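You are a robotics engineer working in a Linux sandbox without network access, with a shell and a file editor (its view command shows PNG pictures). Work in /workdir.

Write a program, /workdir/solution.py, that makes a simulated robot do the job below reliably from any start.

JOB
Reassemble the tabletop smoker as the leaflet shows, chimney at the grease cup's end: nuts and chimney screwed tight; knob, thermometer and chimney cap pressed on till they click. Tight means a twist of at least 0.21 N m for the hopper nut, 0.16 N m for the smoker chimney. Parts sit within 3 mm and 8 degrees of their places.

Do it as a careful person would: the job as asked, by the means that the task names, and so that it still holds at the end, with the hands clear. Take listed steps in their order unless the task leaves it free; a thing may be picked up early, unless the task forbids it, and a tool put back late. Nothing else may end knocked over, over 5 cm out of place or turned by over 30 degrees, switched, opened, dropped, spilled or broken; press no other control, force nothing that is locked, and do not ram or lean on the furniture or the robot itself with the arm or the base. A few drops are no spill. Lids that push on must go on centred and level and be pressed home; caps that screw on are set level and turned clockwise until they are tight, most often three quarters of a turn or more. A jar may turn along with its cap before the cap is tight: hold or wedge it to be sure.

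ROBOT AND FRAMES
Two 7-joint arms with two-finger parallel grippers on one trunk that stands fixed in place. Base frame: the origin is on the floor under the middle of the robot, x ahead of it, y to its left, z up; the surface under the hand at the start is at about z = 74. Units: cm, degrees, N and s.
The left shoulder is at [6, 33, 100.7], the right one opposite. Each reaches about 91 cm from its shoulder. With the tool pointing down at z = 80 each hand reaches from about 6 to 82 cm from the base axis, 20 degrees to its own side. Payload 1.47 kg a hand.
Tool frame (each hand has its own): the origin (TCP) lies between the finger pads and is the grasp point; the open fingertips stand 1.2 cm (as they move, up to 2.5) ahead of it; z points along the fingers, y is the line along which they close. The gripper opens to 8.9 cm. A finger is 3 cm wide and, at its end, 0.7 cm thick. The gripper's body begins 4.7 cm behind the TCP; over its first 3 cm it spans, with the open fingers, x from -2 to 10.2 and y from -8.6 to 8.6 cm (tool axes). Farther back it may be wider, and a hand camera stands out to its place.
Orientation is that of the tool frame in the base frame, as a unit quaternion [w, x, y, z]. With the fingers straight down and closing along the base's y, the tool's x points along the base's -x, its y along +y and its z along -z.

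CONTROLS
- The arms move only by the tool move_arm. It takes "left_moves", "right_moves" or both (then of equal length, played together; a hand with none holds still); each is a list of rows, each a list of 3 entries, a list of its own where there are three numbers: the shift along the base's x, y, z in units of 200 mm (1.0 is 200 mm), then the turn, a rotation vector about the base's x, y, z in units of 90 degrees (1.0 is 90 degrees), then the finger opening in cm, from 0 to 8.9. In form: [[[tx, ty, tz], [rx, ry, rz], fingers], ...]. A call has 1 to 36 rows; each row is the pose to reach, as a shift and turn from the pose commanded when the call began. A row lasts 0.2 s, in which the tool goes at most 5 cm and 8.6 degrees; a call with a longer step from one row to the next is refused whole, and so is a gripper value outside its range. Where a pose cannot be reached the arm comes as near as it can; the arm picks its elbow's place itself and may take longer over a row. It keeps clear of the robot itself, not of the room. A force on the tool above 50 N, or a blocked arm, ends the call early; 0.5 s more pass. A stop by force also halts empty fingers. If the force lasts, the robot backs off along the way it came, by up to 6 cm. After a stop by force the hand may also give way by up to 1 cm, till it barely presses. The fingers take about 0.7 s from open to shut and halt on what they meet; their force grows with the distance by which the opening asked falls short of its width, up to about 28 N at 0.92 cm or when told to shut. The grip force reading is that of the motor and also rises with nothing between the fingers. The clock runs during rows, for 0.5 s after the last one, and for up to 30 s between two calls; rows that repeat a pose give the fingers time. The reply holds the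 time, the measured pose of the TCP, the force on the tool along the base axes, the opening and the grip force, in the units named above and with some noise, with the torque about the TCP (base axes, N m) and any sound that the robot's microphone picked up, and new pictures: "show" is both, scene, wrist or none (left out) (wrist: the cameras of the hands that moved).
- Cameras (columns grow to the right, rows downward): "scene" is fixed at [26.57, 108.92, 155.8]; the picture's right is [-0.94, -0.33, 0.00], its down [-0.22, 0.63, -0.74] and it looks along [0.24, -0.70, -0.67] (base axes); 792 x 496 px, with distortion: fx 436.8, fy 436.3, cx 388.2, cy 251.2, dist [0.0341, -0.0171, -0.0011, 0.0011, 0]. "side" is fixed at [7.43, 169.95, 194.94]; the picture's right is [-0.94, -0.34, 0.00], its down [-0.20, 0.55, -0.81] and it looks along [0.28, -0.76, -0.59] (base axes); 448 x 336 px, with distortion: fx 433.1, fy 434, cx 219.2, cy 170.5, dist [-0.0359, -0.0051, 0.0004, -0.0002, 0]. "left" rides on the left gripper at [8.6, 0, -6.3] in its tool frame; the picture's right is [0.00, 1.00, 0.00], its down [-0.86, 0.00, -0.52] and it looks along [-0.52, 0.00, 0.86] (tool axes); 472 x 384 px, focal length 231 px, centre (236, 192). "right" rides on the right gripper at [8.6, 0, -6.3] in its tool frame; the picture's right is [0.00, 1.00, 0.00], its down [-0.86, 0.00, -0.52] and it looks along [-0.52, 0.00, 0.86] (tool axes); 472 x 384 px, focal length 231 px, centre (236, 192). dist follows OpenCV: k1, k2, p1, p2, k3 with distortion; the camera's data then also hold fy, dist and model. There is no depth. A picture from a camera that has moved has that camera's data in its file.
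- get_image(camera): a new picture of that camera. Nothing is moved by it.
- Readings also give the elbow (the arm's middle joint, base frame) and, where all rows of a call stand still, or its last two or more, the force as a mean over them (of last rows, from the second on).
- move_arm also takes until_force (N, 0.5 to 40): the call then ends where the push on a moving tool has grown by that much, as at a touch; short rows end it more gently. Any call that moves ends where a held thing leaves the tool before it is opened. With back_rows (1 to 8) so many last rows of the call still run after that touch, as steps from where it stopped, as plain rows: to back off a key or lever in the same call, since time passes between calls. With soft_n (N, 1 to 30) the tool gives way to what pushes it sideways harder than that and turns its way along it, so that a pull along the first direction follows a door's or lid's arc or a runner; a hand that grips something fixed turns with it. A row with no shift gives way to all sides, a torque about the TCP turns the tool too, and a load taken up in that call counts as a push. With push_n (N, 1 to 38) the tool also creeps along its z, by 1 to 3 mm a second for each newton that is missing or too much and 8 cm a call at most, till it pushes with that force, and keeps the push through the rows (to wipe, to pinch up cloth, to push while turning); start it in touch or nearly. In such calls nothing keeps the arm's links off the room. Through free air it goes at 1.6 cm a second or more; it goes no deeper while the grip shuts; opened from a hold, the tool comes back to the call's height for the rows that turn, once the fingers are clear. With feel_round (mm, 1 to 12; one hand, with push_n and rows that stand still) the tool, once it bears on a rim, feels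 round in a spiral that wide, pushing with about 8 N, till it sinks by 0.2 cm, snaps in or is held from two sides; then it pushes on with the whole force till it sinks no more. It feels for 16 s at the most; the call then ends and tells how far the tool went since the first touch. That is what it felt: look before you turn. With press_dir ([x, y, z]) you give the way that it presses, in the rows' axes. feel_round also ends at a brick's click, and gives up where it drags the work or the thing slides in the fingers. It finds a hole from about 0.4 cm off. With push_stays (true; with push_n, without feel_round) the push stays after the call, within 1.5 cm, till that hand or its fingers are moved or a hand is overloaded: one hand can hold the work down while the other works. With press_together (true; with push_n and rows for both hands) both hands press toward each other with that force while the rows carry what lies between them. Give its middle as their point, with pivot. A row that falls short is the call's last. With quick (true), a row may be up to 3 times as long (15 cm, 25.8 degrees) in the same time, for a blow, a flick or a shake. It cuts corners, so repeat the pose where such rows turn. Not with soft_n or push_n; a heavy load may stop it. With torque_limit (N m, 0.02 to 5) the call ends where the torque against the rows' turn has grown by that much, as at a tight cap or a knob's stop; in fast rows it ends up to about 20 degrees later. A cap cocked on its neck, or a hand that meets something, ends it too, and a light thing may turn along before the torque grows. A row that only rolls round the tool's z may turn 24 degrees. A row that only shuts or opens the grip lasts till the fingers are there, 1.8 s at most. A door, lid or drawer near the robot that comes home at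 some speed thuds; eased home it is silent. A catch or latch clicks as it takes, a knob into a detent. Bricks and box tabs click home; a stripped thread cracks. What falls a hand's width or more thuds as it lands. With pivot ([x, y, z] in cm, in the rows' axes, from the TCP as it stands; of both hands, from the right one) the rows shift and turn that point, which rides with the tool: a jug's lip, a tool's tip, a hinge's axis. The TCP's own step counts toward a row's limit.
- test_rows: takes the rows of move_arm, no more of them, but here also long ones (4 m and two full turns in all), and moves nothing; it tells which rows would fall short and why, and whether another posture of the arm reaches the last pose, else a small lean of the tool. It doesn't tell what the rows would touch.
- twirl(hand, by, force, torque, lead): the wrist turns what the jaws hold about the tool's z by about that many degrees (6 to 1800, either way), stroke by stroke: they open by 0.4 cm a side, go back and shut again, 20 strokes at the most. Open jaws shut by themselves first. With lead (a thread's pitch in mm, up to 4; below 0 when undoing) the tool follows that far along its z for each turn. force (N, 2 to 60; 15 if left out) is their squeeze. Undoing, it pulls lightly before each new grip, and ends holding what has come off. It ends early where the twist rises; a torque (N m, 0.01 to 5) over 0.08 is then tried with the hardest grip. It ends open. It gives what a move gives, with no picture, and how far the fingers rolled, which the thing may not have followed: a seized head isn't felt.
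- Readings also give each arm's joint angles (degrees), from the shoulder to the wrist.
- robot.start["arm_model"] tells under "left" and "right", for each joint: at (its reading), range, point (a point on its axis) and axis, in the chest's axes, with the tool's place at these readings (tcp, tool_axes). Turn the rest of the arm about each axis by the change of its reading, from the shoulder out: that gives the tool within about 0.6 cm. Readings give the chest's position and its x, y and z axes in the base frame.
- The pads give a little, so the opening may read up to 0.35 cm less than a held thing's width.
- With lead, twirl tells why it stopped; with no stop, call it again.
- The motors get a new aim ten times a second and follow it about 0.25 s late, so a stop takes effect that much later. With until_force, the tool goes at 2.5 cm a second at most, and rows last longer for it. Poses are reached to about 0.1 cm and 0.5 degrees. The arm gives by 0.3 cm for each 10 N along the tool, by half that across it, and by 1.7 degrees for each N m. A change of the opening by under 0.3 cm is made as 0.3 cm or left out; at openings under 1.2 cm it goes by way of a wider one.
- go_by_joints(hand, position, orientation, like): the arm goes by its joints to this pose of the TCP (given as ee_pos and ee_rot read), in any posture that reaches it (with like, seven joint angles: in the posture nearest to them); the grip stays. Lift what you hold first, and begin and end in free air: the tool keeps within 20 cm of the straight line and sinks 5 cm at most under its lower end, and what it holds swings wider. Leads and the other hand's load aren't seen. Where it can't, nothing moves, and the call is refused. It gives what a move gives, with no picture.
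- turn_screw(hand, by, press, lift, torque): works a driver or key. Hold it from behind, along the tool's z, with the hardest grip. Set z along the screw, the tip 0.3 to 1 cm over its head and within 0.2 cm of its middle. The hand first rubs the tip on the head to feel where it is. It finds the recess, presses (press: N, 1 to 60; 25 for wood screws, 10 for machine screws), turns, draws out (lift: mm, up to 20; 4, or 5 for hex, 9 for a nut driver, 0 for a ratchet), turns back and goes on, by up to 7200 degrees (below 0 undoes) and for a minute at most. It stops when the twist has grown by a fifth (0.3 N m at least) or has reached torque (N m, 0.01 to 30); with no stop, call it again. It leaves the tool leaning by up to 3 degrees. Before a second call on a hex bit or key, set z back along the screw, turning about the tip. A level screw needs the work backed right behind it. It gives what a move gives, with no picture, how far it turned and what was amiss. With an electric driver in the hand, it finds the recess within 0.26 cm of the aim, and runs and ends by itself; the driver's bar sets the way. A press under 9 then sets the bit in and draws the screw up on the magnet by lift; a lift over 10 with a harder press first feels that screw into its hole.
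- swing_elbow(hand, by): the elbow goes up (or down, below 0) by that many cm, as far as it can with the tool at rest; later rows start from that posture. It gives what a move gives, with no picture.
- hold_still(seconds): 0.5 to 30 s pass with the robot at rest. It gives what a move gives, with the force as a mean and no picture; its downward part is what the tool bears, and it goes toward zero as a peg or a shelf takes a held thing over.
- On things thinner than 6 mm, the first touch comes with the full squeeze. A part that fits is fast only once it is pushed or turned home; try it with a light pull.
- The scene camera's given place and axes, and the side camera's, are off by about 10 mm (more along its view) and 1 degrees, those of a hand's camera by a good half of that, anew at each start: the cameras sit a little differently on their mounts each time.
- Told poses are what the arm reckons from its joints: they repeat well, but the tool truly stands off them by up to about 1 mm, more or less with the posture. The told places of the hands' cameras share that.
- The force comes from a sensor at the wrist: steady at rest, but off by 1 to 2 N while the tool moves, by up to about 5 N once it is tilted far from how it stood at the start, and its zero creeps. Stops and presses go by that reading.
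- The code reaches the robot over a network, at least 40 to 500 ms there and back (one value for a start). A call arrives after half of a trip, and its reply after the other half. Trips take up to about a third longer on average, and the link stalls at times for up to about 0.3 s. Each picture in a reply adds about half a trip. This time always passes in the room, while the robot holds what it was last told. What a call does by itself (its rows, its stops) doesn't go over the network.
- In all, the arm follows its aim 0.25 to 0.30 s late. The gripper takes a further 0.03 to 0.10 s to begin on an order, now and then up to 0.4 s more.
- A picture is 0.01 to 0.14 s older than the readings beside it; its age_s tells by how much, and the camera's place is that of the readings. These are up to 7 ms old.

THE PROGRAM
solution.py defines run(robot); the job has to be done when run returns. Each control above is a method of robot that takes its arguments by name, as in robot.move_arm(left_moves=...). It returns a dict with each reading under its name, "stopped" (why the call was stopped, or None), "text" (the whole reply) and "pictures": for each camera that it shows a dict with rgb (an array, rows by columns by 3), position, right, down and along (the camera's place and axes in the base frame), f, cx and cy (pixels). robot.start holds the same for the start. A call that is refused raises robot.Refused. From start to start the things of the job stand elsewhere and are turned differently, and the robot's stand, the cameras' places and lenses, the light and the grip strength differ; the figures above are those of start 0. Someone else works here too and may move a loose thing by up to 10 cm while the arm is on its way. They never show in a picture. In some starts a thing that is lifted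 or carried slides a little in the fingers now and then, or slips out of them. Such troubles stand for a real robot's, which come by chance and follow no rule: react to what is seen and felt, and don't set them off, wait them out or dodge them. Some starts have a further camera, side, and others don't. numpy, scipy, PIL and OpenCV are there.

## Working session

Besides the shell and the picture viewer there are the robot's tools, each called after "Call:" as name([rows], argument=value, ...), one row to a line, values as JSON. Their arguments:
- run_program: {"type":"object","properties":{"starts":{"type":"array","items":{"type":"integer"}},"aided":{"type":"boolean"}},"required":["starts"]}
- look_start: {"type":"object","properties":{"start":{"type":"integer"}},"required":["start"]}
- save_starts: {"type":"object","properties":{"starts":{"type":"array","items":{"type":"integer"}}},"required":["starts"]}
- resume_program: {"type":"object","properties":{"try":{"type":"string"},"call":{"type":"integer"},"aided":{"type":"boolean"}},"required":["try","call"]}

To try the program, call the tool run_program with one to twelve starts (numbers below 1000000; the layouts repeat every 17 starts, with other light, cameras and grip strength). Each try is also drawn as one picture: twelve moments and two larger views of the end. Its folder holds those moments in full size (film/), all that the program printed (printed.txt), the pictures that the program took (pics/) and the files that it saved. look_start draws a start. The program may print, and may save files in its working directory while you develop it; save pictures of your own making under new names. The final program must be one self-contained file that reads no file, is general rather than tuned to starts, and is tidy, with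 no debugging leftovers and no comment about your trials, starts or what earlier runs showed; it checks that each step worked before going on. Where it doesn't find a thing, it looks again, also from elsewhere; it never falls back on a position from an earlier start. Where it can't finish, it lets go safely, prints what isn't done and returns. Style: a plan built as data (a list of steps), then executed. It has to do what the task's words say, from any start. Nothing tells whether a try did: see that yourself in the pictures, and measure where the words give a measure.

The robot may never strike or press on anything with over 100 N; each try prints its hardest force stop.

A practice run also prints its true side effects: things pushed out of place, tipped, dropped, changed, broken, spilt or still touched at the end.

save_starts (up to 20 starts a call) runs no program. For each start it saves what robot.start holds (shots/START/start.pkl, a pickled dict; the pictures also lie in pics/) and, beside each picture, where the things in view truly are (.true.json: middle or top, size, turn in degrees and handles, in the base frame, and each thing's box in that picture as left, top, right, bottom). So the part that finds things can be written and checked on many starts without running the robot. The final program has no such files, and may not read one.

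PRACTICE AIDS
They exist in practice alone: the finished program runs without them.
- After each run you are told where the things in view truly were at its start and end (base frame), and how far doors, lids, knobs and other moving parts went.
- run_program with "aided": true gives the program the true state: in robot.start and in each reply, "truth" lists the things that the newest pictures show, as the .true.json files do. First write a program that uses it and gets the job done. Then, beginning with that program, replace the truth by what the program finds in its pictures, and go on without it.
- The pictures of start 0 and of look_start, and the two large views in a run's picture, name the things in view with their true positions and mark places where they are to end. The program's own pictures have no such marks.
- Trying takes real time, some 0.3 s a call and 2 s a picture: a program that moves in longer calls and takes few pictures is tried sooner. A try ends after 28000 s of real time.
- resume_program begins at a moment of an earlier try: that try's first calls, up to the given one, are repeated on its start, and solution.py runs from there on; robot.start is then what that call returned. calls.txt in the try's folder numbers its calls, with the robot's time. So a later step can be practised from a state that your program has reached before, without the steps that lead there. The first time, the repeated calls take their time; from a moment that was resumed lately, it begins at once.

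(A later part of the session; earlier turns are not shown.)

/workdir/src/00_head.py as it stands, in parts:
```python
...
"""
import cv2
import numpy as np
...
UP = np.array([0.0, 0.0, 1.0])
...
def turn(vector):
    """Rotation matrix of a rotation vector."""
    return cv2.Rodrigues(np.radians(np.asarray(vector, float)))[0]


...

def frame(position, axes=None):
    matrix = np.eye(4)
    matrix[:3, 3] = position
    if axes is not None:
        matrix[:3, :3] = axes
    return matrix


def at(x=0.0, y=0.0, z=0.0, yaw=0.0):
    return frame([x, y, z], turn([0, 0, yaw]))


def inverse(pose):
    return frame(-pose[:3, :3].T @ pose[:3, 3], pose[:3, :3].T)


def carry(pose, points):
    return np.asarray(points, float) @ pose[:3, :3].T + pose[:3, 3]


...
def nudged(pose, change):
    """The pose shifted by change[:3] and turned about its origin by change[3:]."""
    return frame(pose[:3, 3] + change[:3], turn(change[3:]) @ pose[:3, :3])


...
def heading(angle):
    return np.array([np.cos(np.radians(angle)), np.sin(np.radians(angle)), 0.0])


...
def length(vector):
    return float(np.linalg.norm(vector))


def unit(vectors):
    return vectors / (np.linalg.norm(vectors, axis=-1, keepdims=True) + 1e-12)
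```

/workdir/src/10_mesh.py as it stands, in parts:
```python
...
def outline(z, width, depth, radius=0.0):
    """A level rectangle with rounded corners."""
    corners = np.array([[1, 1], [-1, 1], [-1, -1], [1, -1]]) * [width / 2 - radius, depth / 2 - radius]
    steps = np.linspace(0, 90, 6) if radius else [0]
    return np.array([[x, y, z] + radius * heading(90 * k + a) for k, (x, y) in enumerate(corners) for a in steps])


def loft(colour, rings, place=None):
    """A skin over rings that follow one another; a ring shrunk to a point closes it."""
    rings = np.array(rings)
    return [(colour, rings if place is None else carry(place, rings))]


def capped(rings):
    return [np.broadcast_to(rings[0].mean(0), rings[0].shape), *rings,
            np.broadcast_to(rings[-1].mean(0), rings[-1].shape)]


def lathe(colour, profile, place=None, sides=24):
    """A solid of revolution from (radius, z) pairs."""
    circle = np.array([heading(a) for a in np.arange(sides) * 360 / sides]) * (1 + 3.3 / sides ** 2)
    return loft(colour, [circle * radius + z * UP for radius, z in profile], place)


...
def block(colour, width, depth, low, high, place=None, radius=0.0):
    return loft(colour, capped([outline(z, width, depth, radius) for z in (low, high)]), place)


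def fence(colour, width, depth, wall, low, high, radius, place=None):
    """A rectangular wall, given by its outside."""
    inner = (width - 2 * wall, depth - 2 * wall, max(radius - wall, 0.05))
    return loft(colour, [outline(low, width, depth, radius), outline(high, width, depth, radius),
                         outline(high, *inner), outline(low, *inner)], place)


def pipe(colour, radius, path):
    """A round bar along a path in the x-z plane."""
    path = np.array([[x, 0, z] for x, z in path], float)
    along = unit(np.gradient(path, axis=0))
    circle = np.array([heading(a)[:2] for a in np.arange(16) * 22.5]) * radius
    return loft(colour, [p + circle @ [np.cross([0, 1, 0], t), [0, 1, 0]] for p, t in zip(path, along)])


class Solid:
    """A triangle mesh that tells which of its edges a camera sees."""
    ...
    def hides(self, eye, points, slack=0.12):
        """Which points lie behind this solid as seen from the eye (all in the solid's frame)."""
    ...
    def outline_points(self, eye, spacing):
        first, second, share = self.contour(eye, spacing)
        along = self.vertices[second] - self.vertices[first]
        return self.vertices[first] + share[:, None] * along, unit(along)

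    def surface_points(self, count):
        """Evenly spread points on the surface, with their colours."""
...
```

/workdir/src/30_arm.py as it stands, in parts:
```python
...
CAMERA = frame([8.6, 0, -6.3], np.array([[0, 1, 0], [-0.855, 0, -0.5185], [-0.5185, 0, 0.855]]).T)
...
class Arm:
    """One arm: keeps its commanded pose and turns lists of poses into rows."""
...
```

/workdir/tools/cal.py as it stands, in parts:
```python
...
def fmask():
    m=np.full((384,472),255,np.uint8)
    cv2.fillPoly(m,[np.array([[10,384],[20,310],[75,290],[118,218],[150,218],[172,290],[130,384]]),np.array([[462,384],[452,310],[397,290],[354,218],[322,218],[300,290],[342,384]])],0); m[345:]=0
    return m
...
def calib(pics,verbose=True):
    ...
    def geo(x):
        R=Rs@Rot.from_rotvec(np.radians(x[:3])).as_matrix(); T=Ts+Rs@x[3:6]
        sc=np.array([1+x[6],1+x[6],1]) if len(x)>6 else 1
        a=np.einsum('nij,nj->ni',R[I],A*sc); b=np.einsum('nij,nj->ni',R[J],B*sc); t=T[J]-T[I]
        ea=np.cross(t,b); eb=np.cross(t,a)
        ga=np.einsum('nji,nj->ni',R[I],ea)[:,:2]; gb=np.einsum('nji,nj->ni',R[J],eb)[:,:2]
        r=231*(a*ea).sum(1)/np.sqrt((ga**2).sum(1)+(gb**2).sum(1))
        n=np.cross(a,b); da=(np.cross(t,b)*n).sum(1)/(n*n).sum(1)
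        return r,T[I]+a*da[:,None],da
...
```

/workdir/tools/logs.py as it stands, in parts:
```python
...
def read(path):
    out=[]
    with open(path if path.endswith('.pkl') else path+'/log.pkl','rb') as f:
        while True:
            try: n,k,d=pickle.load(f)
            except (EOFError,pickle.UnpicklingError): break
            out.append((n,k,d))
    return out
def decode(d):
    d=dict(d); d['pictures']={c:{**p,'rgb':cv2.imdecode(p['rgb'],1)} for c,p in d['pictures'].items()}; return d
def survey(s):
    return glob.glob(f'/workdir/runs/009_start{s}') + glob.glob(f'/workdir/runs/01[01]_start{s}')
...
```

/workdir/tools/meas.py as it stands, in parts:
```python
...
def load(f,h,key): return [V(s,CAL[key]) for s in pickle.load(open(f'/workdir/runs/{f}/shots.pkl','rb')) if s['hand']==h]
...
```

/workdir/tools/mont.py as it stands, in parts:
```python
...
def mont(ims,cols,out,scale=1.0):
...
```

```bash
cd /workdir && cat > dev/t.py <<'E'
from tools.logs import *
from tools.cal import calib
import time
out={}
for s in range(1,17):
    L=read(survey(s)[0])
    for h in('left','right'):
        pics=[decode(d)['pictures'][h] for n,k,d in L if h in d['pictures']]
        t=time.time(); print(s,h[0],end=' '); out[s,h]=calib(pics)[0]
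pickle.dump(out,open('dev/sift.pkl','wb'))
E
python -m dev.t | sed 's/with f.*//' | cut -c1-150
```

```text
1 l matches 434 193 165 med 0.19 x [-0.151  0.157 -0.475 -0.799 -0.086  0.492] sd [0.062 0.094 0.051 0.078 0.041 0.083] 
1 r matches 518 211 178 med 0.22 x [ 0.084 -0.033 -0.055  0.316  0.453 -1.223] sd [0.064 0.069 0.027 0.056 0.046 0.053] 
2 l matches 233 61 47 med 0.2 x [ 0.039  0.419  0.362  0.275 -0.144 -0.153] sd [0.087 0.104 0.083 0.086 0.063 0.104] 
2 r matches 352 123 78 med 0.29 x [-0.616  0.007  0.277 -0.195 -0.482  0.538] sd [0.079 0.066 0.044 0.053 0.065 0.078] 
3 l matches 213 81 61 med 0.16 x [ 0.716  0.095  0.164  0.481 -0.112  0.136] sd [0.065 0.077 0.061 0.075 0.062 0.069] 
3 r matches 310 129 102 med 0.24 x [ 0.876  0.258  0.084  0.039  0.068 -0.135] sd [0.087 0.066 0.042 0.06  0.082 0.119] 
4 l matches 379 202 170 med 0.19 x [-0.621 -0.283 -0.291  0.365 -0.349 -0.206] sd [0.056 0.066 0.035 0.051 0.037 0.065] 
4 r matches 277 92 72 med 0.25 x [ 0.882 -0.004 -0.372 -0.552  0.416  0.016] sd [0.156 0.099 0.045 0.079 0.101 0.079] 
5 l matches 473 241 217 med 0.2 x [-0.351 -0.113 -0.397 -0.168  0.093  1.283] sd [0.075 0.077 0.054 0.061 0.047 0.113] 
5 r matches 515 174 123 med 0.25 x [-0.446  0.161 -0.08   0.575  0.186  0.69 ] sd [0.082 0.055 0.035 0.043 0.052 0.045] 
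6 l matches 386 199 175 med 0.16 x [ 0.022 -0.386  0.319 -0.06  -0.323 -1.477] sd [0.057 0.046 0.037 0.036 0.04  0.05 ] 
6 r matches 437 173 131 med 0.21 x [-0.112 -0.626 -0.311  0.109  0.138  0.05 ] sd [0.098 0.065 0.029 0.048 0.059 0.041] 
7 l matches 487 259 222 med 0.17 x [ 0.064 -0.259  0.636 -0.553  0.428  0.406] sd [0.048 0.045 0.034 0.037 0.035 0.063] 
7 r matches 570 202 154 med 0.23 x [ 0.178  0.639 -0.106  0.19  -0.331 -1.606] sd [0.078 0.067 0.035 0.055 0.053 0.049] 
8 l matches 262 116 98 med 0.2 x [-0.038 -0.565 -0.212 -0.735  0.146  0.403] sd [0.088 0.072 0.062 0.064 0.062 0.146] 
8 r matches 519 205 146 med 0.22 x [ 0.716  0.092  0.511 -0.712  0.341 -1.117] sd [0.069 0.062 0.027 0.052 0.05  0.077] 
9 l matches 450 244 203 med 0.18 x [-0.321  0.339  0.316  0.343  0.225 -0.549] sd [0.06  0.079 0.041 0.063 0.042 0.098] 
9 r matches 395 135 92 med 0.17 x [ 0.161 -0.198 -0.464  0.017  0.348 -1.789] sd [0.098 0.089 0.039 0.068 0.07  0.076] 
10 l matches 268 124 103 med 0.22 x [-0.294 -0.01   0.147 -0.072 -0.068 -0.158] sd [0.072 0.081 0.051 0.07  0.055 0.096] 
10 r matches 397 150 104 med 0.27 x [-0.028 -0.18  -0.039 -0.408  0.291  0.809] sd [0.082 0.092 0.041 0.063 0.052 0.056] 
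11 l matches 315 118 90 med 0.19 x [ 0.115 -0.46  -0.216  0.139 -0.192  1.481] sd [0.074 0.064 0.053 0.055 0.056 0.092] 
11 r matches 388 127 90 med 0.23 x [-0.229 -0.247  0.105  0.08  -0.289  1.302] sd [0.104 0.073 0.035 0.057 0.065 0.072] 
12 l matches 224 79 59 med 0.19 x [ 0.207 -0.096 -0.254 -0.404  0.241 -0.725] sd [0.094 0.043 0.059 0.044 0.07  0.1  ] 
12 r matches 482 149 99 med 0.19 x [-0.297  0.253 -0.529 -0.455  0.81   1.264] sd [0.104 0.053 0.045 0.044 0.066 0.107] 
13 l matches 548 310 265 med 0.18 x [-0.149  0.242  0.395  0.334  0.237 -0.332] sd [0.069 0.07  0.042 0.052 0.042 0.085] 
13 r matches 317 101 75 med 0.17 x [-0.516  0.496 -0.271 -0.212  0.16  -0.136] sd [0.131 0.101 0.042 0.071 0.078 0.062] 
14 l matches 466 264 238 med 0.17 x [-0.174  0.053 -0.346  0.517  0.02  -0.409] sd [0.062 0.086 0.043 0.066 0.04  0.079] 
14 r matches 282 77 62 med 0.18 x [ 0.     0.437 -0.093 -0.63  -0.023 -0.159] sd [0.088 0.1   0.037 0.077 0.049 0.105] 
15 l matches 476 243 214 med 0.17 x [ 0.325  0.348  0.974  0.902 -0.035  0.08 ] sd [0.065 0.061 0.035 0.047 0.043 0.062] 
15 r matches 532 229 184 med 0.25 x [-0.23   0.293  0.122  0.625 -0.315  0.456] sd [0.065 0.066 0.034 0.052 0.043 0.052] 
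16 l matches 260 66 49 med 0.27 x [ 0.503  0.42  -0.251 -0.501  0.385 -0.127] sd [0.107 0.097 0.061 0.102 0.088 0.093] 
16 r matches 273 93 65 med 0.14 x [-0.085  0.237  0.197  0.059  0.456  0.212] sd [0.13  0.075 0.041 0.068 0.084 0.113] 
```

```bash
cd /workdir && cat > dev/t.py <<'E'
from tools.pfit import *
exec(open('src/30_arm.py').read())
v=C[3]
M=CAMERA@frame(v.x[3:6],turn(v.x[:3])); print(v.x)
def pr(P):
    q=carry(inverse(M),P); return q[:,:2]/q[:,2:]*231.3+[235.5,191.5]
ims=[]
for v in (C[3],C[12]):
  z=3.2
  im=cv2.resize((255*(v.rgb[190:,:240,::-1]/255.)**.55).astype(np.uint8),None,fx=z,fy=z,interpolation=cv2.INTER_CUBIC)
  g=8.88/2
  for zz in (1.2,0.2,-.8,-2.5,-4.7):
    for t in (0,.7):
      for x in(-1.5,1.5):
        p=(pr(np.array([[x,-g-t,zz]]))[0]-[0,190]+.5)*z-.5
        cv2.circle(im,tuple(np.round(p).astype(int).tolist()),2,(0,255,0) if t==0 else (0,0,255),-1)
  ims.append(im)
mont(ims,2,'v/a.png')
E
python -m dev.t
```

```text
[-0.46504028 -0.32998014  0.28471769 -0.0933285  -0.38230228 -0.05098944]
```

View /workdir/v/a.png

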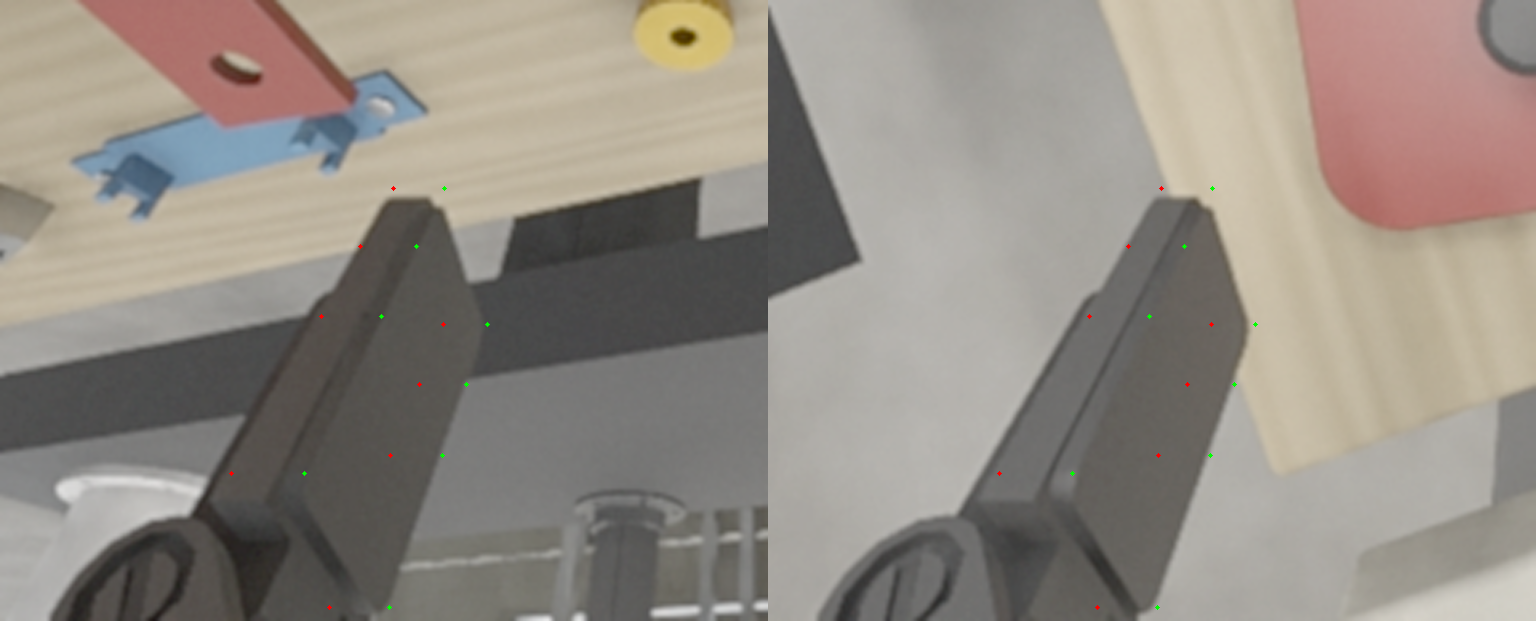

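```bash
cd /workdir && cat > dev/t.py <<'E'
from tools.logs import *
from tools.cal import fmask
FM=fmask()>0
for s in range(1,17):
    L=read(survey(s)[0])
    for h in('left','right'):
        pics=[decode(d)['pictures'][h]['rgb'] for n,k,d in L if h in d['pictures']]
        o=[];al=[]
        for p in pics:
            q=np.log(cv2.blur(p,(3,3))[FM][::7]+4.); a=q[:,0]-q[:,1]; b=q[:,2]-q[:,1]
            m=(np.abs(a-.11)<.1)&(np.abs(b+.32)<.14)&(q[:,1]>4); o.append(int(np.exp(np.percentile(q[m,1],60)))); al.append(np.c_[a,b][m])
        al=np.concatenate(al)
        g=cv2.cvtColor(pics[3],cv2.COLOR_RGB2GRAY).astype(np.float32); nz=np.median(np.abs(g-cv2.blur(g,(3,3))))
        print(s,h[0],o,np.median(al,0).round(2),al.std(0).round(3),'noise %.2f'%nz)
E
python -m dev.t
```

```text
1 l [124, 126, 124, 126, 133, 122, 126, 124] [ 0.09 -0.21] [0.012 0.016] noise 1.22
1 r [181, 180, 163, 152, 161, 173, 166, 171] [ 0.07 -0.19] [0.011 0.013] noise 0.56
2 l [144, 149, 159, 138, 122, 126, 137, 149] [ 0.11 -0.24] [0.016 0.022] noise 1.22
2 r [133, 149, 141, 122, 124, 133, 135, 144] [ 0.1  -0.23] [0.015 0.021] noise 1.00
3 l [131, 149, 161, 139, 138, 141, 139, 137] [ 0.12 -0.25] [0.011 0.016] noise 0.67
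3 r [144, 156, 142, 131, 121, 146, 141, 144] [ 0.08 -0.23] [0.012 0.017] noise 0.56
4 l [113, 139, 142, 125, 130, 136, 144, 145] [ 0.13 -0.27] [0.022 0.029] noise 1.00
4 r [135, 145, 135, 115, 125, 139, 135, 144] [ 0.13 -0.28] [0.021 0.028] noise 0.67
5 l [133, 139, 122, 142, 128, 126, 136, 124] [ 0.09 -0.24] [0.013 0.022] noise 0.56
5 r [151, 175, 164, 141, 149, 164, 170, 161] [ 0.11 -0.24] [0.014 0.022] noise 1.44
6 l [115, 126, 115, 108, 125, 133, 126, 137] [ 0.12 -0.27] [0.021 0.026] noise 0.78
6 r [129, 128, 125, 90, 118, 138, 136, 154] [ 0.12 -0.31] [0.024 0.04 ] noise 1.00
7 l [131, 137, 139, 142, 149, 137, 138, 147] [ 0.12 -0.26] [0.014 0.023] noise 1.00
7 r [155, 154, 155, 144, 130, 156, 144, 147] [ 0.18 -0.27] [0.011 0.025] noise 1.22
8 l [137, 144, 149, 133, 141, 154, 147, 142] [ 0.17 -0.29] [0.015 0.034] noise 0.56
8 r [136, 163, 149, 136, 138, 161, 152, 152] [ 0.16 -0.27] [0.015 0.026] noise 1.00
9 l [142, 145, 136, 119, 128, 144, 136, 144] [ 0.1  -0.25] [0.016 0.023] noise 1.00
9 r [164, 161, 159, 142, 135, 166, 178, 164] [ 0.12 -0.23] [0.014 0.02 ] noise 1.00
10 l [151, 142, 149, 133, 138, 145, 152, 146] [ 0.08 -0.22] [0.017 0.018] noise 0.78
10 r [141, 142, 141, 139, 135, 147, 144, 152] [ 0.12 -0.24] [0.017 0.021] noise 1.00
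11 l [142, 155, 161, 144, 164, 154, 144, 139] [ 0.1  -0.24] [0.016 0.022] noise 1.33
11 r [158, 167, 155, 131, 141, 149, 171, 164] [ 0.1  -0.26] [0.015 0.027] noise 0.78
12 l [146, 152, 149, 128, 146, 138, 137, 149] [ 0.11 -0.23] [0.016 0.018] noise 0.67
12 r [161, 151, 142, 130, 133, 144, 155, 161] [ 0.14 -0.26] [0.015 0.023] noise 0.89
13 l [151, 163, 159, 146, 146, 152, 171, 155] [ 0.09 -0.24] [0.015 0.018] noise 0.89
13 r [141, 142, 139, 126, 137, 149, 149, 161] [ 0.13 -0.26] [0.017 0.024] noise 1.00
14 l [133, 136, 137, 139, 137, 119, 128, 129] [ 0.05 -0.21] [0.012 0.016] noise 0.89
14 r [144, 144, 142, 131, 126, 135, 144, 141] [ 0.13 -0.26] [0.013 0.022] noise 1.00
15 l [121, 133, 152, 126, 122, 126, 130, 130] [ 0.13 -0.29] [0.014 0.033] noise 0.67
15 r [147, 147, 136, 142, 131, 139, 152, 138] [ 0.13 -0.28] [0.014 0.029] noise 0.78
16 l [108, 119, 121, 118, 119, 110, 115, 118] [ 0.12 -0.25] [0.012 0.017] noise 0.56
16 r [142, 145, 135, 118, 126, 133, 139, 141] [ 0.13 -0.24] [0.013 0.018] noise 1.00
```

```bash
cd /workdir && cat > src/20_models.py <<'E'


# ---------------------------------------------------------------- the smoker and its parts
# The smoker's frame lies on the table under the middle of the firebox, x toward the deck.
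# A part's frame lies under the middle of its foot.

WOOD, STEEL, DARK, RED, YELLOW, BLUE, WHITE = range(7)
SIGNS = (1, -1)
ON_SIDE = frame([0, 0, 0], turn([0, 90, 0]))


def smoker_base():
    skins = fence(DARK, 26.6, 18.6, 0.35, 2.28, 13.4, 1.17) + block(DARK, 26.5, 18.5, 2.3, 2.9, radius=1.17)
    for k in SIGNS:
        skins += block(STEEL, 24.7, 0.75, 11.3, 11.6, at(0, k * 8.575))
        skins += block(STEEL, 1.17, 12, 9.1, 9.4, at(k * 12.365))
        skins += block(STEEL, 13.14, 0.34, 2.9, 3.55, at(0, k * 5.41))
        skins += block(DARK, 18.4, 7.67, 2.3, 6.85, at(22.55, k * 6.89))
        skins += lathe(STEEL, [(0.68, 6.85), (0.68, 13.9), (0.4, 13.9), (0.4, 16), (0.25, 16.2), (0, 16.2)],
                       at(19.5, k * 9.2), 16)
        skins += block(STEEL, 0.6, 1.55, 4, 5.4, at(19.5 + k * 4.52))
        for j in SIGNS:
            skins += block(STEEL, 0.34, 1.4, 2.9, 3.55, at(j * 6.4, k * 4.54))
            skins += block(STEEL, 0.6, 0.45, 4, 6.65, at(19.5 + k * 4.52, j))
    skins += block(DARK, 1.09, 6.1, 2.3, 6.85, at(13.9)) + block(DARK, 7.19, 6.1, 2.3, 6.85, at(28.15))
    skins += block(DARK, 10.1, 6.1, 2.3, 4, at(19.5))
    skins += lathe(DARK, [(3.2, 2.9), (3.2, 3.5), (2.93, 3.5), (2.93, 2.9)])
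    skins += fence(STEEL, 5.45, 5.85, 0.25, 6.85, 7.95, 0.5, at(28.3))
    skins += fence(STEEL, 6.3, 2.85, 0.25, 6.85, 8.2, 0.5, at(28.25, 8.25))
    skins += rod(STEEL, 0.27, 6.85, 8.05, at(28.3, -7.3))
    return skins + lathe(DARK, [(0, 2.37), (2.7, 2.37), (2.7, 4.55), (2.4, 4.55), (2.4, 2.7), (0, 2.7)], at(-16.8))


def beaker(radius, height, wall):
    inner = radius - wall
    return lathe(STEEL, [(0, 0), (radius, 0), (radius, height), (inner, height), (inner, wall), (0, wall)])


def grille(colour, width, depth, high, rim, bar, pitch, fin):
    skins = fence(colour, width, depth, rim, 0, high, 0.68) + block(colour, bar, fin, high, 2.4)
    return skins + sum((block(colour, bar, depth - 2 * rim, 0, high, at(k * pitch)) for k in range(-3, 4)), [])


def auger():
    along = frame([0, 0, 1.25], turn([0, 90, 0]))
    section = np.array([[0.38, -0.1], [1.25, -0.1], [1.25, 0.1], [0.38, 0.1]])
    flight = [[r * heading(angle) + (z + angle / 720 * 3.7) * UP for r, z in section[::-1]]
              for angle in np.arange(-720, 721, 24)]
    return rod(STEEL, 0.4, -4.95, 4.95, along) + loft(STEEL, flight, along)


def hopper():
    skins = loft(RED, [outline(0, 7.7, 6.0, 0.7), outline(0, 8.3, 6.6, 1), outline(4.1, 11, 9, 1.92),
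                       outline(9.1, 11, 9, 1.92), outline(9.1, 10.4, 8.4, 1.62), outline(6.15, 10.4, 8.4, 1.62),
                       outline(6.15, 9.08, 7.08, 0.96), outline(4.1, 9.08, 7.08, 0.96), outline(0, 7.7, 6.0, 0.7)])
    for k in SIGNS:
        skins += block(RED, 3.2, 6.3, 6.9, 7.2, at(0, k * 7.65))
        skins += lathe(RED, [(0.48, 7.2), (0.47, 7.22), (0.46, 7.2)], at(0, k * 9.2), 16)
    return skins


def hood():
    skins = loft(RED, capped([outline(0, 26.6, 18.6), outline(3.46, 26.6, 18.6), outline(6.7, 26.6, 11.6)]))
    skins += lathe(STEEL, [(2.27, 6.7), (2.27, 8), (1.87, 8), (1.87, 6.7)], at(9.2, -1.2))
    skins += lathe(STEEL, [(0.93, 6.7), (0.93, 7.16), (0.32, 7.16), (0.32, 6.7)], at(-8.8, 1.2))
    arch = [(3.5, 6.7), (3.5, 9), (3.2, 9.7), (2.5, 10)]
    return skins + pipe(DARK, 0.64, [(-x, z) for x, z in arch] + arch[::-1])


def hand(gap, margin=0.0):
    """The fingers and the front of the gripper's body, in the tool's frame."""
    tip = fingertip(gap) + margin
    skins = block(DARK, 7, 15, -8, -5.4 + margin, at(-0.7))
    for k in SIGNS:
        def section(z, width, inner, outer):
            return outline(z, width + 2 * margin, outer - inner + 2 * margin) + [0, k * (gap + inner + outer) / 2, 0]
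        skins += loft(DARK, capped([section(tip - 3.9 - margin, 3.2, 0, 1.1), section(tip, 3.1, 0, 0.7)]))
        skins += loft(DARK, capped([section(tip - 7.5, 3, 0.5, 4.1), section(tip - 4.9, 3, 0.4, 3.6),
                                    section(tip - 3.9 - margin, 3, 0.3, 2.2)]))
    return skins


def fingertip(gap):
    """How far the fingertips stand ahead of the TCP."""
    return np.sqrt(5.5 ** 2 - (gap / 2 - 0.894) ** 2) - 3.004


SHAPES = {
    "smoker": smoker_base(),
    "cradle": block(BLUE, 10.4, 3.2, 0, 0.4) + block(BLUE, 14.8, 2.2, 0, 0.25)
    + sum((block(BLUE, 0.5, 1.8, 0.4, 1.6, at(k * 4.4)) for k in SIGNS), [])
    + sum((block(BLUE, 0.5, 0.4, 1.6, 2.4, at(k * 4.4, j * 0.7)) for k in SIGNS for j in SIGNS), []),
    "stand": block(BLUE, 6, 4.4, 0, 2.6) + block(BLUE, 10.4, 2.2, 0, 0.25),
    "knob": lathe(STEEL, [(0, 0), (1.5, 0), (1.5, 1.55), (1.3, 1.8), (0, 1.8)]),
    "fan": block(DARK, 5.6, 2, 0, 5.6),
    "motor": block(STEEL, 4.6, 5, 0, 1.8, radius=0.2) + block(DARK, 4.03, 2.47, 1.8, 4.3)
    + block(YELLOW, 2.13, 3.94, 1.8, 4.55, radius=0.45),
    "auger": auger(),
    "hopper": hopper(),
    "nut": lathe(YELLOW, [(0.39, 0), (1.46, 0), (1.46, 1.45), (0.39, 1.45), (0.39, 0)]),
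    "guard": grille(STEEL, 9.4, 7.4, 0.35, 0.53, 0.39, 1.18, 3.2),
    "cover": block(RED, 11.2, 9.2, 0.5, 0.8, radius=2)
    + lathe(DARK, [(0.9, 0.8), (0.9, 1.9), (1.18, 1.9), (1.18, 3), (0, 3)]),
    "cup": beaker(2.2, 4.8, 0.23),
    "pot": beaker(2.8, 3.6, 0.25),
    "plate": lathe(DARK, [(0, 0), (2.43, 0), (2.43, 0.37), (0.49, 0.37), (0.49, 4), (0, 4)]),
    "baffle": block(STEEL, 12, 10, 4.64, 4.84) + block(STEEL, 4, 0.3, 4.84, 6.25)
    + sum((block(STEEL, 12, 0.2, 0, 4.64, at(0, k * 4.9)) for k in SIGNS), []),
    "pan": fence(STEEL, 25.3, 15.6, 0.2, 0, 0.82, 0.82) + block(STEEL, 25.2, 15.5, 0, 0.26, radius=0.82)
    + block(STEEL, 6, 0.3, 0.26, 1.8),
    "grate": grille(DARK, 12.6, 17.5, 0.4, 0.6, 0.43, 1.57, 3.5),
    "hood": hood(),
    "thermometer": lathe(WHITE, [(0, 0), (0.25, 0), (0.25, 3), (1.93, 3), (1.93, 3.9), (0, 3.9)]),
    "chimney": lathe(STEEL, [(1.5, 0), (1.8, 0), (1.8, 6.5), (1.5, 6.5), (1.5, 0)])
    + lathe(STEEL, [(0, 6), (0.6, 6), (0.6, 7), (0.27, 7), (0.27, 8.4), (0, 8.4)], sides=16),
    "cap": lathe(DARK, [(0, 0), (2.6, 0), (2.6, 0.2), (0.98, 1.23), (0.98, 2.36), (0, 2.36)]),
}
SOLIDS = {kind: Solid(skins) for kind, skins in SHAPES.items()}
E
cat > src/40_see.py <<'E'


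# ---------------------------------------------------------------- pictures

def ramp(values, low, high):
    return np.clip((values - low) / (high - low), 0, 1)


def colour_classes(tones):
    """How much each pixel looks like each colour; tones are log RGB relative to the table's wood."""
    light = (tones[..., 0] + tones[..., 1] + tones[..., 2]) / 3
    warm = (tones[..., 0] - tones[..., 2]) / 0.36
    reddish = tones[..., 0] - tones[..., 1] - 0.11 * warm
    wood = ramp(np.abs(warm), 0.45, 0.2) * ramp(np.abs(reddish), 0.1, 0.05) * ramp(light, -0.85, -0.55)
    red, blue = ramp(reddish, 0.06, 0.16), ramp(warm, -1.6, -2.2)
    grey = ramp(warm, -0.2, -0.5) * (1 - blue) * (1 - red)
    return np.stack([wood, grey * ramp(light, -1.2, -0.7), ramp(light, -0.25, -0.6) * (1 - red) * (1 - blue), red,
                     ramp(warm, 0.4, 0.9) * (1 - red), blue, grey * ramp(light, -0.1, 0.15)], -1)


def sample(image, pixels, kind=cv2.INTER_LINEAR):
    """The image's values at an array of pixel positions."""
    flat = np.clip(pixels.reshape(len(pixels), -1, 2), -9, 999).astype(np.float32)
    values = cv2.remap(image, flat, None, kind, borderMode=cv2.BORDER_REPLICATE)
    return values.reshape(pixels.shape[:-1] + image.shape[2:])


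class View:
    """A wrist camera's picture, with the camera's place."""

    def __init__(self, arm):
        picture = arm.reply["pictures"][arm.side]
        axes = Rotation.from_matrix(np.array([picture[k] for k in ("right", "down", "along")]).T).as_matrix()
        self.arm, self.tool, self.gap, self.rgb = arm, arm.pose, arm.gap, picture["rgb"]
        self.told = frame(picture["position"], axes)
        self.focal, self.centre = picture["f"], np.array([picture["cx"], picture["cy"]]) - 0.5
        self.update()

    def update(self):
        """Apply the arm's present idea of the camera's mount."""
        self.pose = self.told @ self.arm.mount
        self.eye, self.back = self.pose[:3, 3], inverse(self.pose)
        self.clear = np.zeros(self.rgb.shape[:2], np.uint8)
        self.clear[3:-3, 3:-3] = 1
        for _, rings in hand(self.gap, 0.12):
            corners = self.pixels(carry(self.tool, rings.reshape(-1, 3)))
            cv2.fillConvexPoly(self.clear, cv2.convexHull(np.clip(corners, -3000, 3000).astype(np.int32)), 0)

    def pixels(self, points):
        local = carry(self.back, points)
        return local[..., :2] / np.maximum(local[..., 2:], 0.5) * self.focal + self.centre

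    def shows(self, points, blockers=()):
        """Which points are in the picture, behind neither the fingers nor one of the (solid, pose) blockers."""
        seen = sample(self.clear, self.pixels(points), cv2.INTER_NEAREST) > 0
        for solid, pose in blockers:
            eye, local = carry(inverse(pose), self.eye), carry(inverse(pose), points)
            rays, middle = unit(local - eye), solid.height / 2 * UP - eye
            near = seen & (np.linalg.norm(np.cross(rays, middle), axis=1) < np.hypot(solid.radius, solid.height / 2))
            if near.any():
                seen[near] = ~solid.hides(eye, local[near])
        return seen

    def tones(self):
        return cv2.LUT(self.rgb, np.log(np.arange(256.0) + 4).astype(np.float32)) - self.arm.wood

    def flat(self, image, corner, cell, size):
        """The image drawn onto a level grid with rows along x and columns along y."""
        lens = np.array([[self.focal, 0, self.centre[0]], [0, self.focal, self.centre[1]], [0, 0, 1]])
        grid = np.array([[0, cell, corner[0]], [cell, 0, corner[1]], [0, 0, corner[2]], [0, 0, 1]])
        flags = cv2.INTER_LINEAR | cv2.WARP_INVERSE_MAP
        return cv2.warpPerspective(image, lens @ self.back[:3] @ grid, size[::-1], flags=flags)


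def wood_tone(views):
    """Log RGB of the table's wood as one camera sees it."""
    tones = np.concatenate([np.log(cv2.blur(view.rgb, (3, 3))[view.clear > 0][::11] + 4.0) for view in views])
    hues, middle = tones[:, [0, 2]] - tones[:, 1:2], np.array([0.11, -0.25])
    for width in (0.12, 0.08, 0.05):
        wooden = (np.linalg.norm(hues - middle, axis=1) < width) & (tones[:, 1] > np.percentile(tones[:, 1], 35))
        middle = np.median(hues[wooden], 0)
    return (np.median(tones[wooden, 1]) + np.array([middle[0], 0, middle[1]])).astype(np.float32)


def mount_from_features(views):
    """The camera's offset on its mount that makes the rays to matched features meet."""
    finder, rays, marks, pairs = cv2.SIFT_create(contrastThreshold=0.015), [], [], []
    for view in views:
        grey = (255 * (cv2.cvtColor(view.rgb, cv2.COLOR_RGB2GRAY) / 255) ** 0.7).astype(np.uint8)
        spots, found = finder.detectAndCompute(grey, cv2.erode(view.clear, np.ones((15, 15))))
        spots = (np.array([spot.pt for spot in spots]).reshape(-1, 2) - 0.25 - view.centre) / view.focal
        rays.append(np.c_[spots, np.ones(len(spots))])
        marks.append(np.sqrt(found / found.sum(1, keepdims=True)) if len(spots) > 2 else None)
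    for i, j in itertools.combinations([k for k, found in enumerate(marks) if found is not None], 2):
        distance = np.sqrt(np.maximum(2 - 2 * marks[i] @ marks[j].T, 0))
        best, ranked = distance.argmin(1), np.sort(distance, 1)
        good = (ranked[:, 0] < 0.75 * ranked[:, 1]) & (distance.argmin(0)[best] == np.arange(len(best)))
        pairs += [(i, j, rays[i][k], rays[j][best[k]]) for k in np.flatnonzero(good)]
    first, second, rays_a, rays_b = map(np.array, zip(*pairs))
    told = np.array([view.told for view in views])

    def meeting(change):
        poses = told @ nudged(np.eye(4), change)
        a, b, base = poses[first, :3, :3], poses[second, :3, :3], poses[second, :3, 3] - poses[first, :3, 3]
        ray_a, ray_b = np.einsum("nij,nj->ni", a, rays_a), np.einsum("nij,nj->ni", b, rays_b)
        line_a = np.einsum("nji,nj->ni", a, np.cross(base, ray_b))
        line_b = np.einsum("nji,nj->ni", b, np.cross(base, ray_a))
        miss = (rays_a * line_a).sum(1) / np.linalg.norm(np.c_[line_a[:, :2], line_b[:, :2]], axis=1)
        normal = np.cross(ray_a, ray_b)
        depth = (np.cross(base, ray_b) * normal).sum(1) / (normal * normal).sum(1)
        return miss * views[0].focal, poses[first, 2, 3] + depth * ray_a[:, 2], depth

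    change = np.zeros(6)
    miss, height, depth = meeting(change)
    sound = (np.abs(miss) < 16) & (depth > 5) & (np.abs(height - TABLE - 12) < 18)
    for scale in (4, 2, 1, 0.5):
        change = least_squares(lambda c: np.r_[meeting(c)[0][sound], 0.7 * c], change, loss="cauchy", f_scale=scale).x
    return nudged(np.eye(4), change)


# ---------------------------------------------------------------- fitting a solid to edges

def edge_evidence(view, solid, pose, reach, blockers):
    """For points on the solid's outline: pixels to the nearest edge, its weight, and the pixels per shift and turn."""
    distance = length(carry(pose, solid.height / 2 * UP) - view.eye)
    points, along = solid.outline_points(carry(inverse(pose), view.eye), distance / 130 * max(1, solid.radius / 5) ** 0.7)
    points, along = carry(pose, points), along @ pose[:3, :3].T
    seen = view.shows(points, blockers) if len(points) else []
    if not np.any(seen):
        return np.zeros(0), np.zeros(0), np.zeros((0, 6))
    points, along = points[seen], along[seen]
    pixels = view.pixels(points)
    tangent = unit(view.pixels(points + 0.05 * along) - pixels)
    normal = tangent[:, ::-1] * [-1, 1]
    steps = np.arange(-reach - 1, reach + 1.01, 0.5)
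    strips = pixels[:, None, None] + steps[:, None, None] * normal[:, None, None]
    strips = strips + np.array([[-1], [0], [1]]) * tangent[:, None, None]
    profile = (sample(view.rgb, strips, cv2.INTER_CUBIC) / np.float32(255)).mean(2) ** 0.8
    slope, steps = np.linalg.norm(profile[:, 2:] - profile[:, :-2], axis=2), steps[2:-2]
    before, middle, after = slope[:, :-2], slope[:, 1:-1], slope[:, 2:]
    appeal = np.sqrt(middle) * (middle >= after) * (middle > before) * np.exp(-0.5 * (steps / (0.6 * reach)) ** 2)
    best = np.arange(len(points)), appeal.argmax(1)
    before, middle, after = before[best], middle[best], after[best]
    misses = steps[best[1]] + 0.25 * (before - after) / np.minimum(before - 2 * middle + after, -1e-6)
    weights = (appeal[best] > 0) * middle ** 2 / (middle ** 2 + 0.05 ** 2)
    rates = np.stack([((view.pixels(points + 0.01 * axis) - pixels) * normal).sum(1) / 0.01 for axis in np.eye(3)], 1)
    return misses * (weights > 0), weights, np.c_[rates, np.radians(np.cross(points - pose[:3, 3], rates))]


def robust_step(rates, misses, weights, reach, so_far):
    """Least squares that discounts stray edges; the unknowns are in units of their expected spread."""
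    step = np.zeros(rates.shape[1])
    for _ in range(5):
        trust = weights / (1 + ((misses - rates @ step) / (0.3 * reach)) ** 2) / reach ** 2
        step = np.linalg.solve(rates.T @ (rates * trust[:, None]) + np.eye(len(step)), rates.T @ (trust * misses) - so_far)
    return step


def spread(shift=(0, 0, 0), turns=(0, 0, 0), axes=np.eye(3)):
    """The expected shifts and turns of a pose along the given axes, as columns."""
    return np.kron(np.eye(2), axes) * np.r_[shift, turns]


def fit(solid, pose, views, freedom, reaches=(5, 3, 2, 1.5), blockers=()):
    """The pose that lays the solid's outline on the pictures' edges, and the share of the outline that has an edge."""
    so_far = np.zeros(freedom.shape[1])
    for reach in reaches:
        misses, weights, rates = map(np.concatenate, zip(*(edge_evidence(v, solid, pose, reach, blockers) for v in views)))
        step = robust_step(rates @ freedom, misses, weights, reach, so_far)
        pose, so_far = nudged(pose, freedom @ step), so_far + step
    left = misses - rates @ freedom @ step
    return pose, float((weights * np.exp(-0.5 * (left / 0.6) ** 2)).sum() / (len(left) + 8))


# ---------------------------------------------------------------- searching the table

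class Chart:
    """Several pictures merged into plans of the table at any height: colours and the direction of edges."""

    def __init__(self, views, low, high, cell):
        self.low, self.cell, self.layers, self.views = np.array(low, float), cell, {}, views
        self.size = tuple(int(n) for n in np.ceil((np.array(high) - low) / cell))

    def layer(self, height):
        if height not in self.layers:
            total, weight = np.zeros(self.size + (9,), np.float32), np.full(self.size, 0.05, np.float32)
            for view in self.views:
                above = view.eye[2] - height
                centre = (view.eye[:2] - self.low) / self.cell
                low = np.clip(centre - 1.3 * above / self.cell, 0, self.size).astype(int)
                high = np.clip(centre + 1.3 * above / self.cell, 0, self.size).astype(int)
                if min(high - low) < 3:
                    continue
                grid = [*(self.low + low * self.cell), height], self.cell, tuple((high - low).tolist())
                tones = view.flat(cv2.GaussianBlur(view.tones(), (0, 0), 0.4 * self.cell * view.focal / above), *grid)
                x, y = (np.arange(low[k], high[k], dtype=np.float32) - np.float32(centre[k]) for k in (0, 1))
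                steep = 1 / (1 + (x[:, None] ** 2 + y ** 2) * np.float32(self.cell / above) ** 2) ** 3
                steep *= cv2.erode(view.flat(view.clear, *grid), np.ones((3, 3)))
                dx, dy = (cv2.Sobel(tones, cv2.CV_32F, k, 1 - k, scale=0.25) for k in (0, 1))
                xx, yy, xy = (np.einsum("ijk,ijk->ij", a, b) for a, b in ((dx, dx), (dy, dy), (dx, dy)))
                edges = np.stack([xx - yy, 2 * xy], -1) / (xx + yy + 0.06)[..., None]
                part = slice(low[0], high[0]), slice(low[1], high[1])
                total[part] += steep[..., None] * np.concatenate([colour_classes(tones), edges], -1)
                weight[part] += steep
            self.layers[height] = (total / weight[..., None] * 127).astype(np.int8).transpose(2, 0, 1).copy()
        return self.layers[height]

    def tally(self, points, channels, factors):
        """For each cell the weighted sum of the layers at these points, taken from that cell."""
        total = np.zeros(self.size, np.float32)
        rows, columns = self.size
        for (x, y, z), channel, factor in zip(points, channels, factors):
            i, j = int(round(x / self.cell)), int(round(y / self.cell))
            if abs(i) < rows and abs(j) < columns:
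                layer = self.layer(TABLE + round((z - TABLE) / (2.5 * self.cell)) * 2.5 * self.cell)[channel]
                total[max(-i, 0):rows - i, max(-j, 0):columns - j] += (
                    np.float32(factor / 127) * layer[max(i, 0):rows + i, max(j, 0):columns + j])
        return total

    def candidates(self, solid, rest, period, count):
        """The likeliest poses of a solid that rests on the table in the given way."""
        (edges, along), (skin, colours), ground = plan_marks(solid, rest)
        extent = np.linalg.norm(edges[:, :2], axis=1).max()
        best, yaws = np.full(self.size, -9, np.float32), np.zeros(self.size)
        for yaw in np.arange(0, period, np.degrees(1.6 * self.cell / extent)) if period else [0]:
            pose = at(0, 0, TABLE, yaw)
            twice = np.radians(2 * yaw) + 2 * np.arctan2(along[:, 1], along[:, 0])
            score = self.tally(carry(pose, np.r_[edges, edges]), np.repeat([7, 8], len(edges)),
                               -np.r_[np.cos(twice), np.sin(twice)] / len(edges))
            score += (self.tally(carry(pose, skin), colours, np.full(len(skin), 1 / len(skin)))
                      * self.tally(carry(pose, ground), [WOOD] * len(ground), np.full(len(ground), 1 / len(ground))))
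            yaws[score > best], best = yaw, np.maximum(best, score)
        peaks = np.argwhere(best == cv2.dilate(best, np.ones((5, 5))))
        peaks = peaks[np.argsort(-best[tuple(peaks.T)])[:count]]
        return [(float(best[i, j]), at(*(self.low + self.cell * np.array([i, j])), TABLE, yaws[i, j]) @ rest) for i, j in peaks]


def thinned(count, *arrays):
    keep = np.unique((np.arange(count) * 0.618034 % 1 * len(arrays[0])).astype(int))
    return [array[keep] for array in arrays]


def plan_marks(solid, rest):
    """What a solid at rest shows from above: points on its edges, on its skin and on the table around it."""
    eye = carry(inverse(rest), 400 * UP)
    edges, along = solid.outline_points(eye, solid.radius / 25)
    skin, colours = solid.surface_points(300)
    seen = ~solid.hides(eye, skin, 0.02)
    body = carry(rest, skin) * [1, 1, 0]
    rim = body[cv2.convexHull(body[:, :2].astype(np.float32), returnPoints=False)[:, 0]]
    ground = np.concatenate([np.linspace(a, b, 1 + int(length(b - a) / 0.4), False) for a, b in zip(rim, np.roll(rim, 1, 0))])
    return (thinned(70, carry(rest, edges), along @ rest[:3, :3].T), thinned(24, carry(rest, skin[seen]), colours[seen]),
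            thinned(20, ground + unit(ground) * (0.8 + solid.radius / 15))[0])
E
sed -i 's/^import cv2$/import itertools\n\nimport cv2/; /^from scipy import fft/d; s/^UP = .*/UP = np.array([0.0, 0.0, 1.0])\nTABLE = 74.0/' src/00_head.py
cat > dev/lib.py <<'E'
import glob,time,pickle
for f in sorted(glob.glob('/workdir/src/[0-8]*.py')): exec(compile(open(f).read(),f,'exec'))
from tools.logs import read,decode,survey
from tools.mont import mont
import json
def truth(s):
    out={}
    for f in glob.glob(f'/workdir/shots/{s%17}/pics/*.true.json'):
        for o in json.load(open(f))['things']: out[(o['name'],tuple(o['centre']))]=o
    return list(out.values())
KIND={'pellet auger':'auger','auger motor':'motor','draft fan':'fan','small pellet hopper':'hopper','hopper guard':'guard','hopper cover':'cover','fire pot':'pot','burn plate':'plate','heat baffle':'baffle','small drip pan':'pan','half grate':'grate','grease cup':'cup','smoker hood':'hood','control knob':'knob','hopper nut':'nut'}
class FakeRobot:
    def __init__(s,d): s.start=d
def load_survey(s,path=None):
    L=read(path or survey(s)[0]); rb=FakeRobot(L[0][2]); arms={h:Arm(rb,h) for h in('left','right')}; views=[]
    for n,k,d in L:
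        for h in arms:
            if h in d['pictures']: arms[h].read(decode(d)); views.append(View(arms[h]))
    try: M=pickle.load(open('/workdir/dev/mounts.pkl','rb'))
    except: M={}
    for h,a in arms.items():
        vs=[v for v in views if v.arm is a]
        if (s,h) not in M: M[s,h]=mount_from_features(vs); pickle.dump(M,open('/workdir/dev/mounts.pkl','wb'))
        a.mount=M[s,h]
        for v in vs: v.update()
        a.wood=wood_tone(vs)
    return arms,views
def draw(v,things,z=1,box=None,gamma=.75,sp=None):
    lo,hi=(np.array([0,0]),np.array([472,384])) if box is None else box
    im=cv2.resize((255*(v.rgb[lo[1]:hi[1],lo[0]:hi[0],::-1]/255.)**gamma).astype(np.uint8),None,fx=z,fy=z,interpolation=cv2.INTER_CUBIC)
    for k,(S,pose) in enumerate(things):
        P,D=S.outline_points(carry(inverse(pose),v.eye),sp or length(v.eye-pose[:3,3])/60/z)
        if not len(P): continue
        P=carry(pose,P); P=P[v.shows(P,[t for j,t in enumerate(things) if j!=k])]
        for p in (v.pixels(P)-lo+.5)*z-.5: cv2.circle(im,tuple(np.round(p).astype(int).tolist()),0,(0,255,0),-1)
    return im
def crop(v,S,pose,size=160,others=()):
    uv=v.pixels(carry(pose,S.vertices)); lo=np.maximum(uv.min(0)-8,0).astype(int); hi=np.minimum(uv.max(0)+8,[472,384]).astype(int)
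    if (hi-lo).min()<8: return np.zeros((8,8,3),np.uint8)
    return draw(v,[(S,pose),*others],size/(hi-lo).max(),(lo,hi))
E
cat > dev/t.py <<'E'
from dev.lib import *
t=time.time(); arms,views=load_survey(5); print(time.time()-t,[a.wood for a in arms.values()])
c=Chart(views,(15,-75),(110,90),.3); t=time.time(); L=c.layer(74.75); print(time.time()-t,L.shape)
ims=[(L[k].astype(int)*(2 if k<7 else 1)+(127 if k>6 else 0)).astype(np.uint8)[::-1,::-1] for k in range(8)]
v=views[4]; m=v.rgb[:,:,::-1].copy(); m[v.clear==0]//=2; m[v.clear==0]+=100; ims.append(m[60:])
mont(ims,3,'v/a.png')
E
python -m dev.t
```

```text
2.394221544265747 [array([4.9514794, 4.8598123, 4.6217275], dtype=float32), array([5.1702256, 5.062595 , 4.8270288], dtype=float32)]
0.1399974822998047 (9, 317, 550)
```

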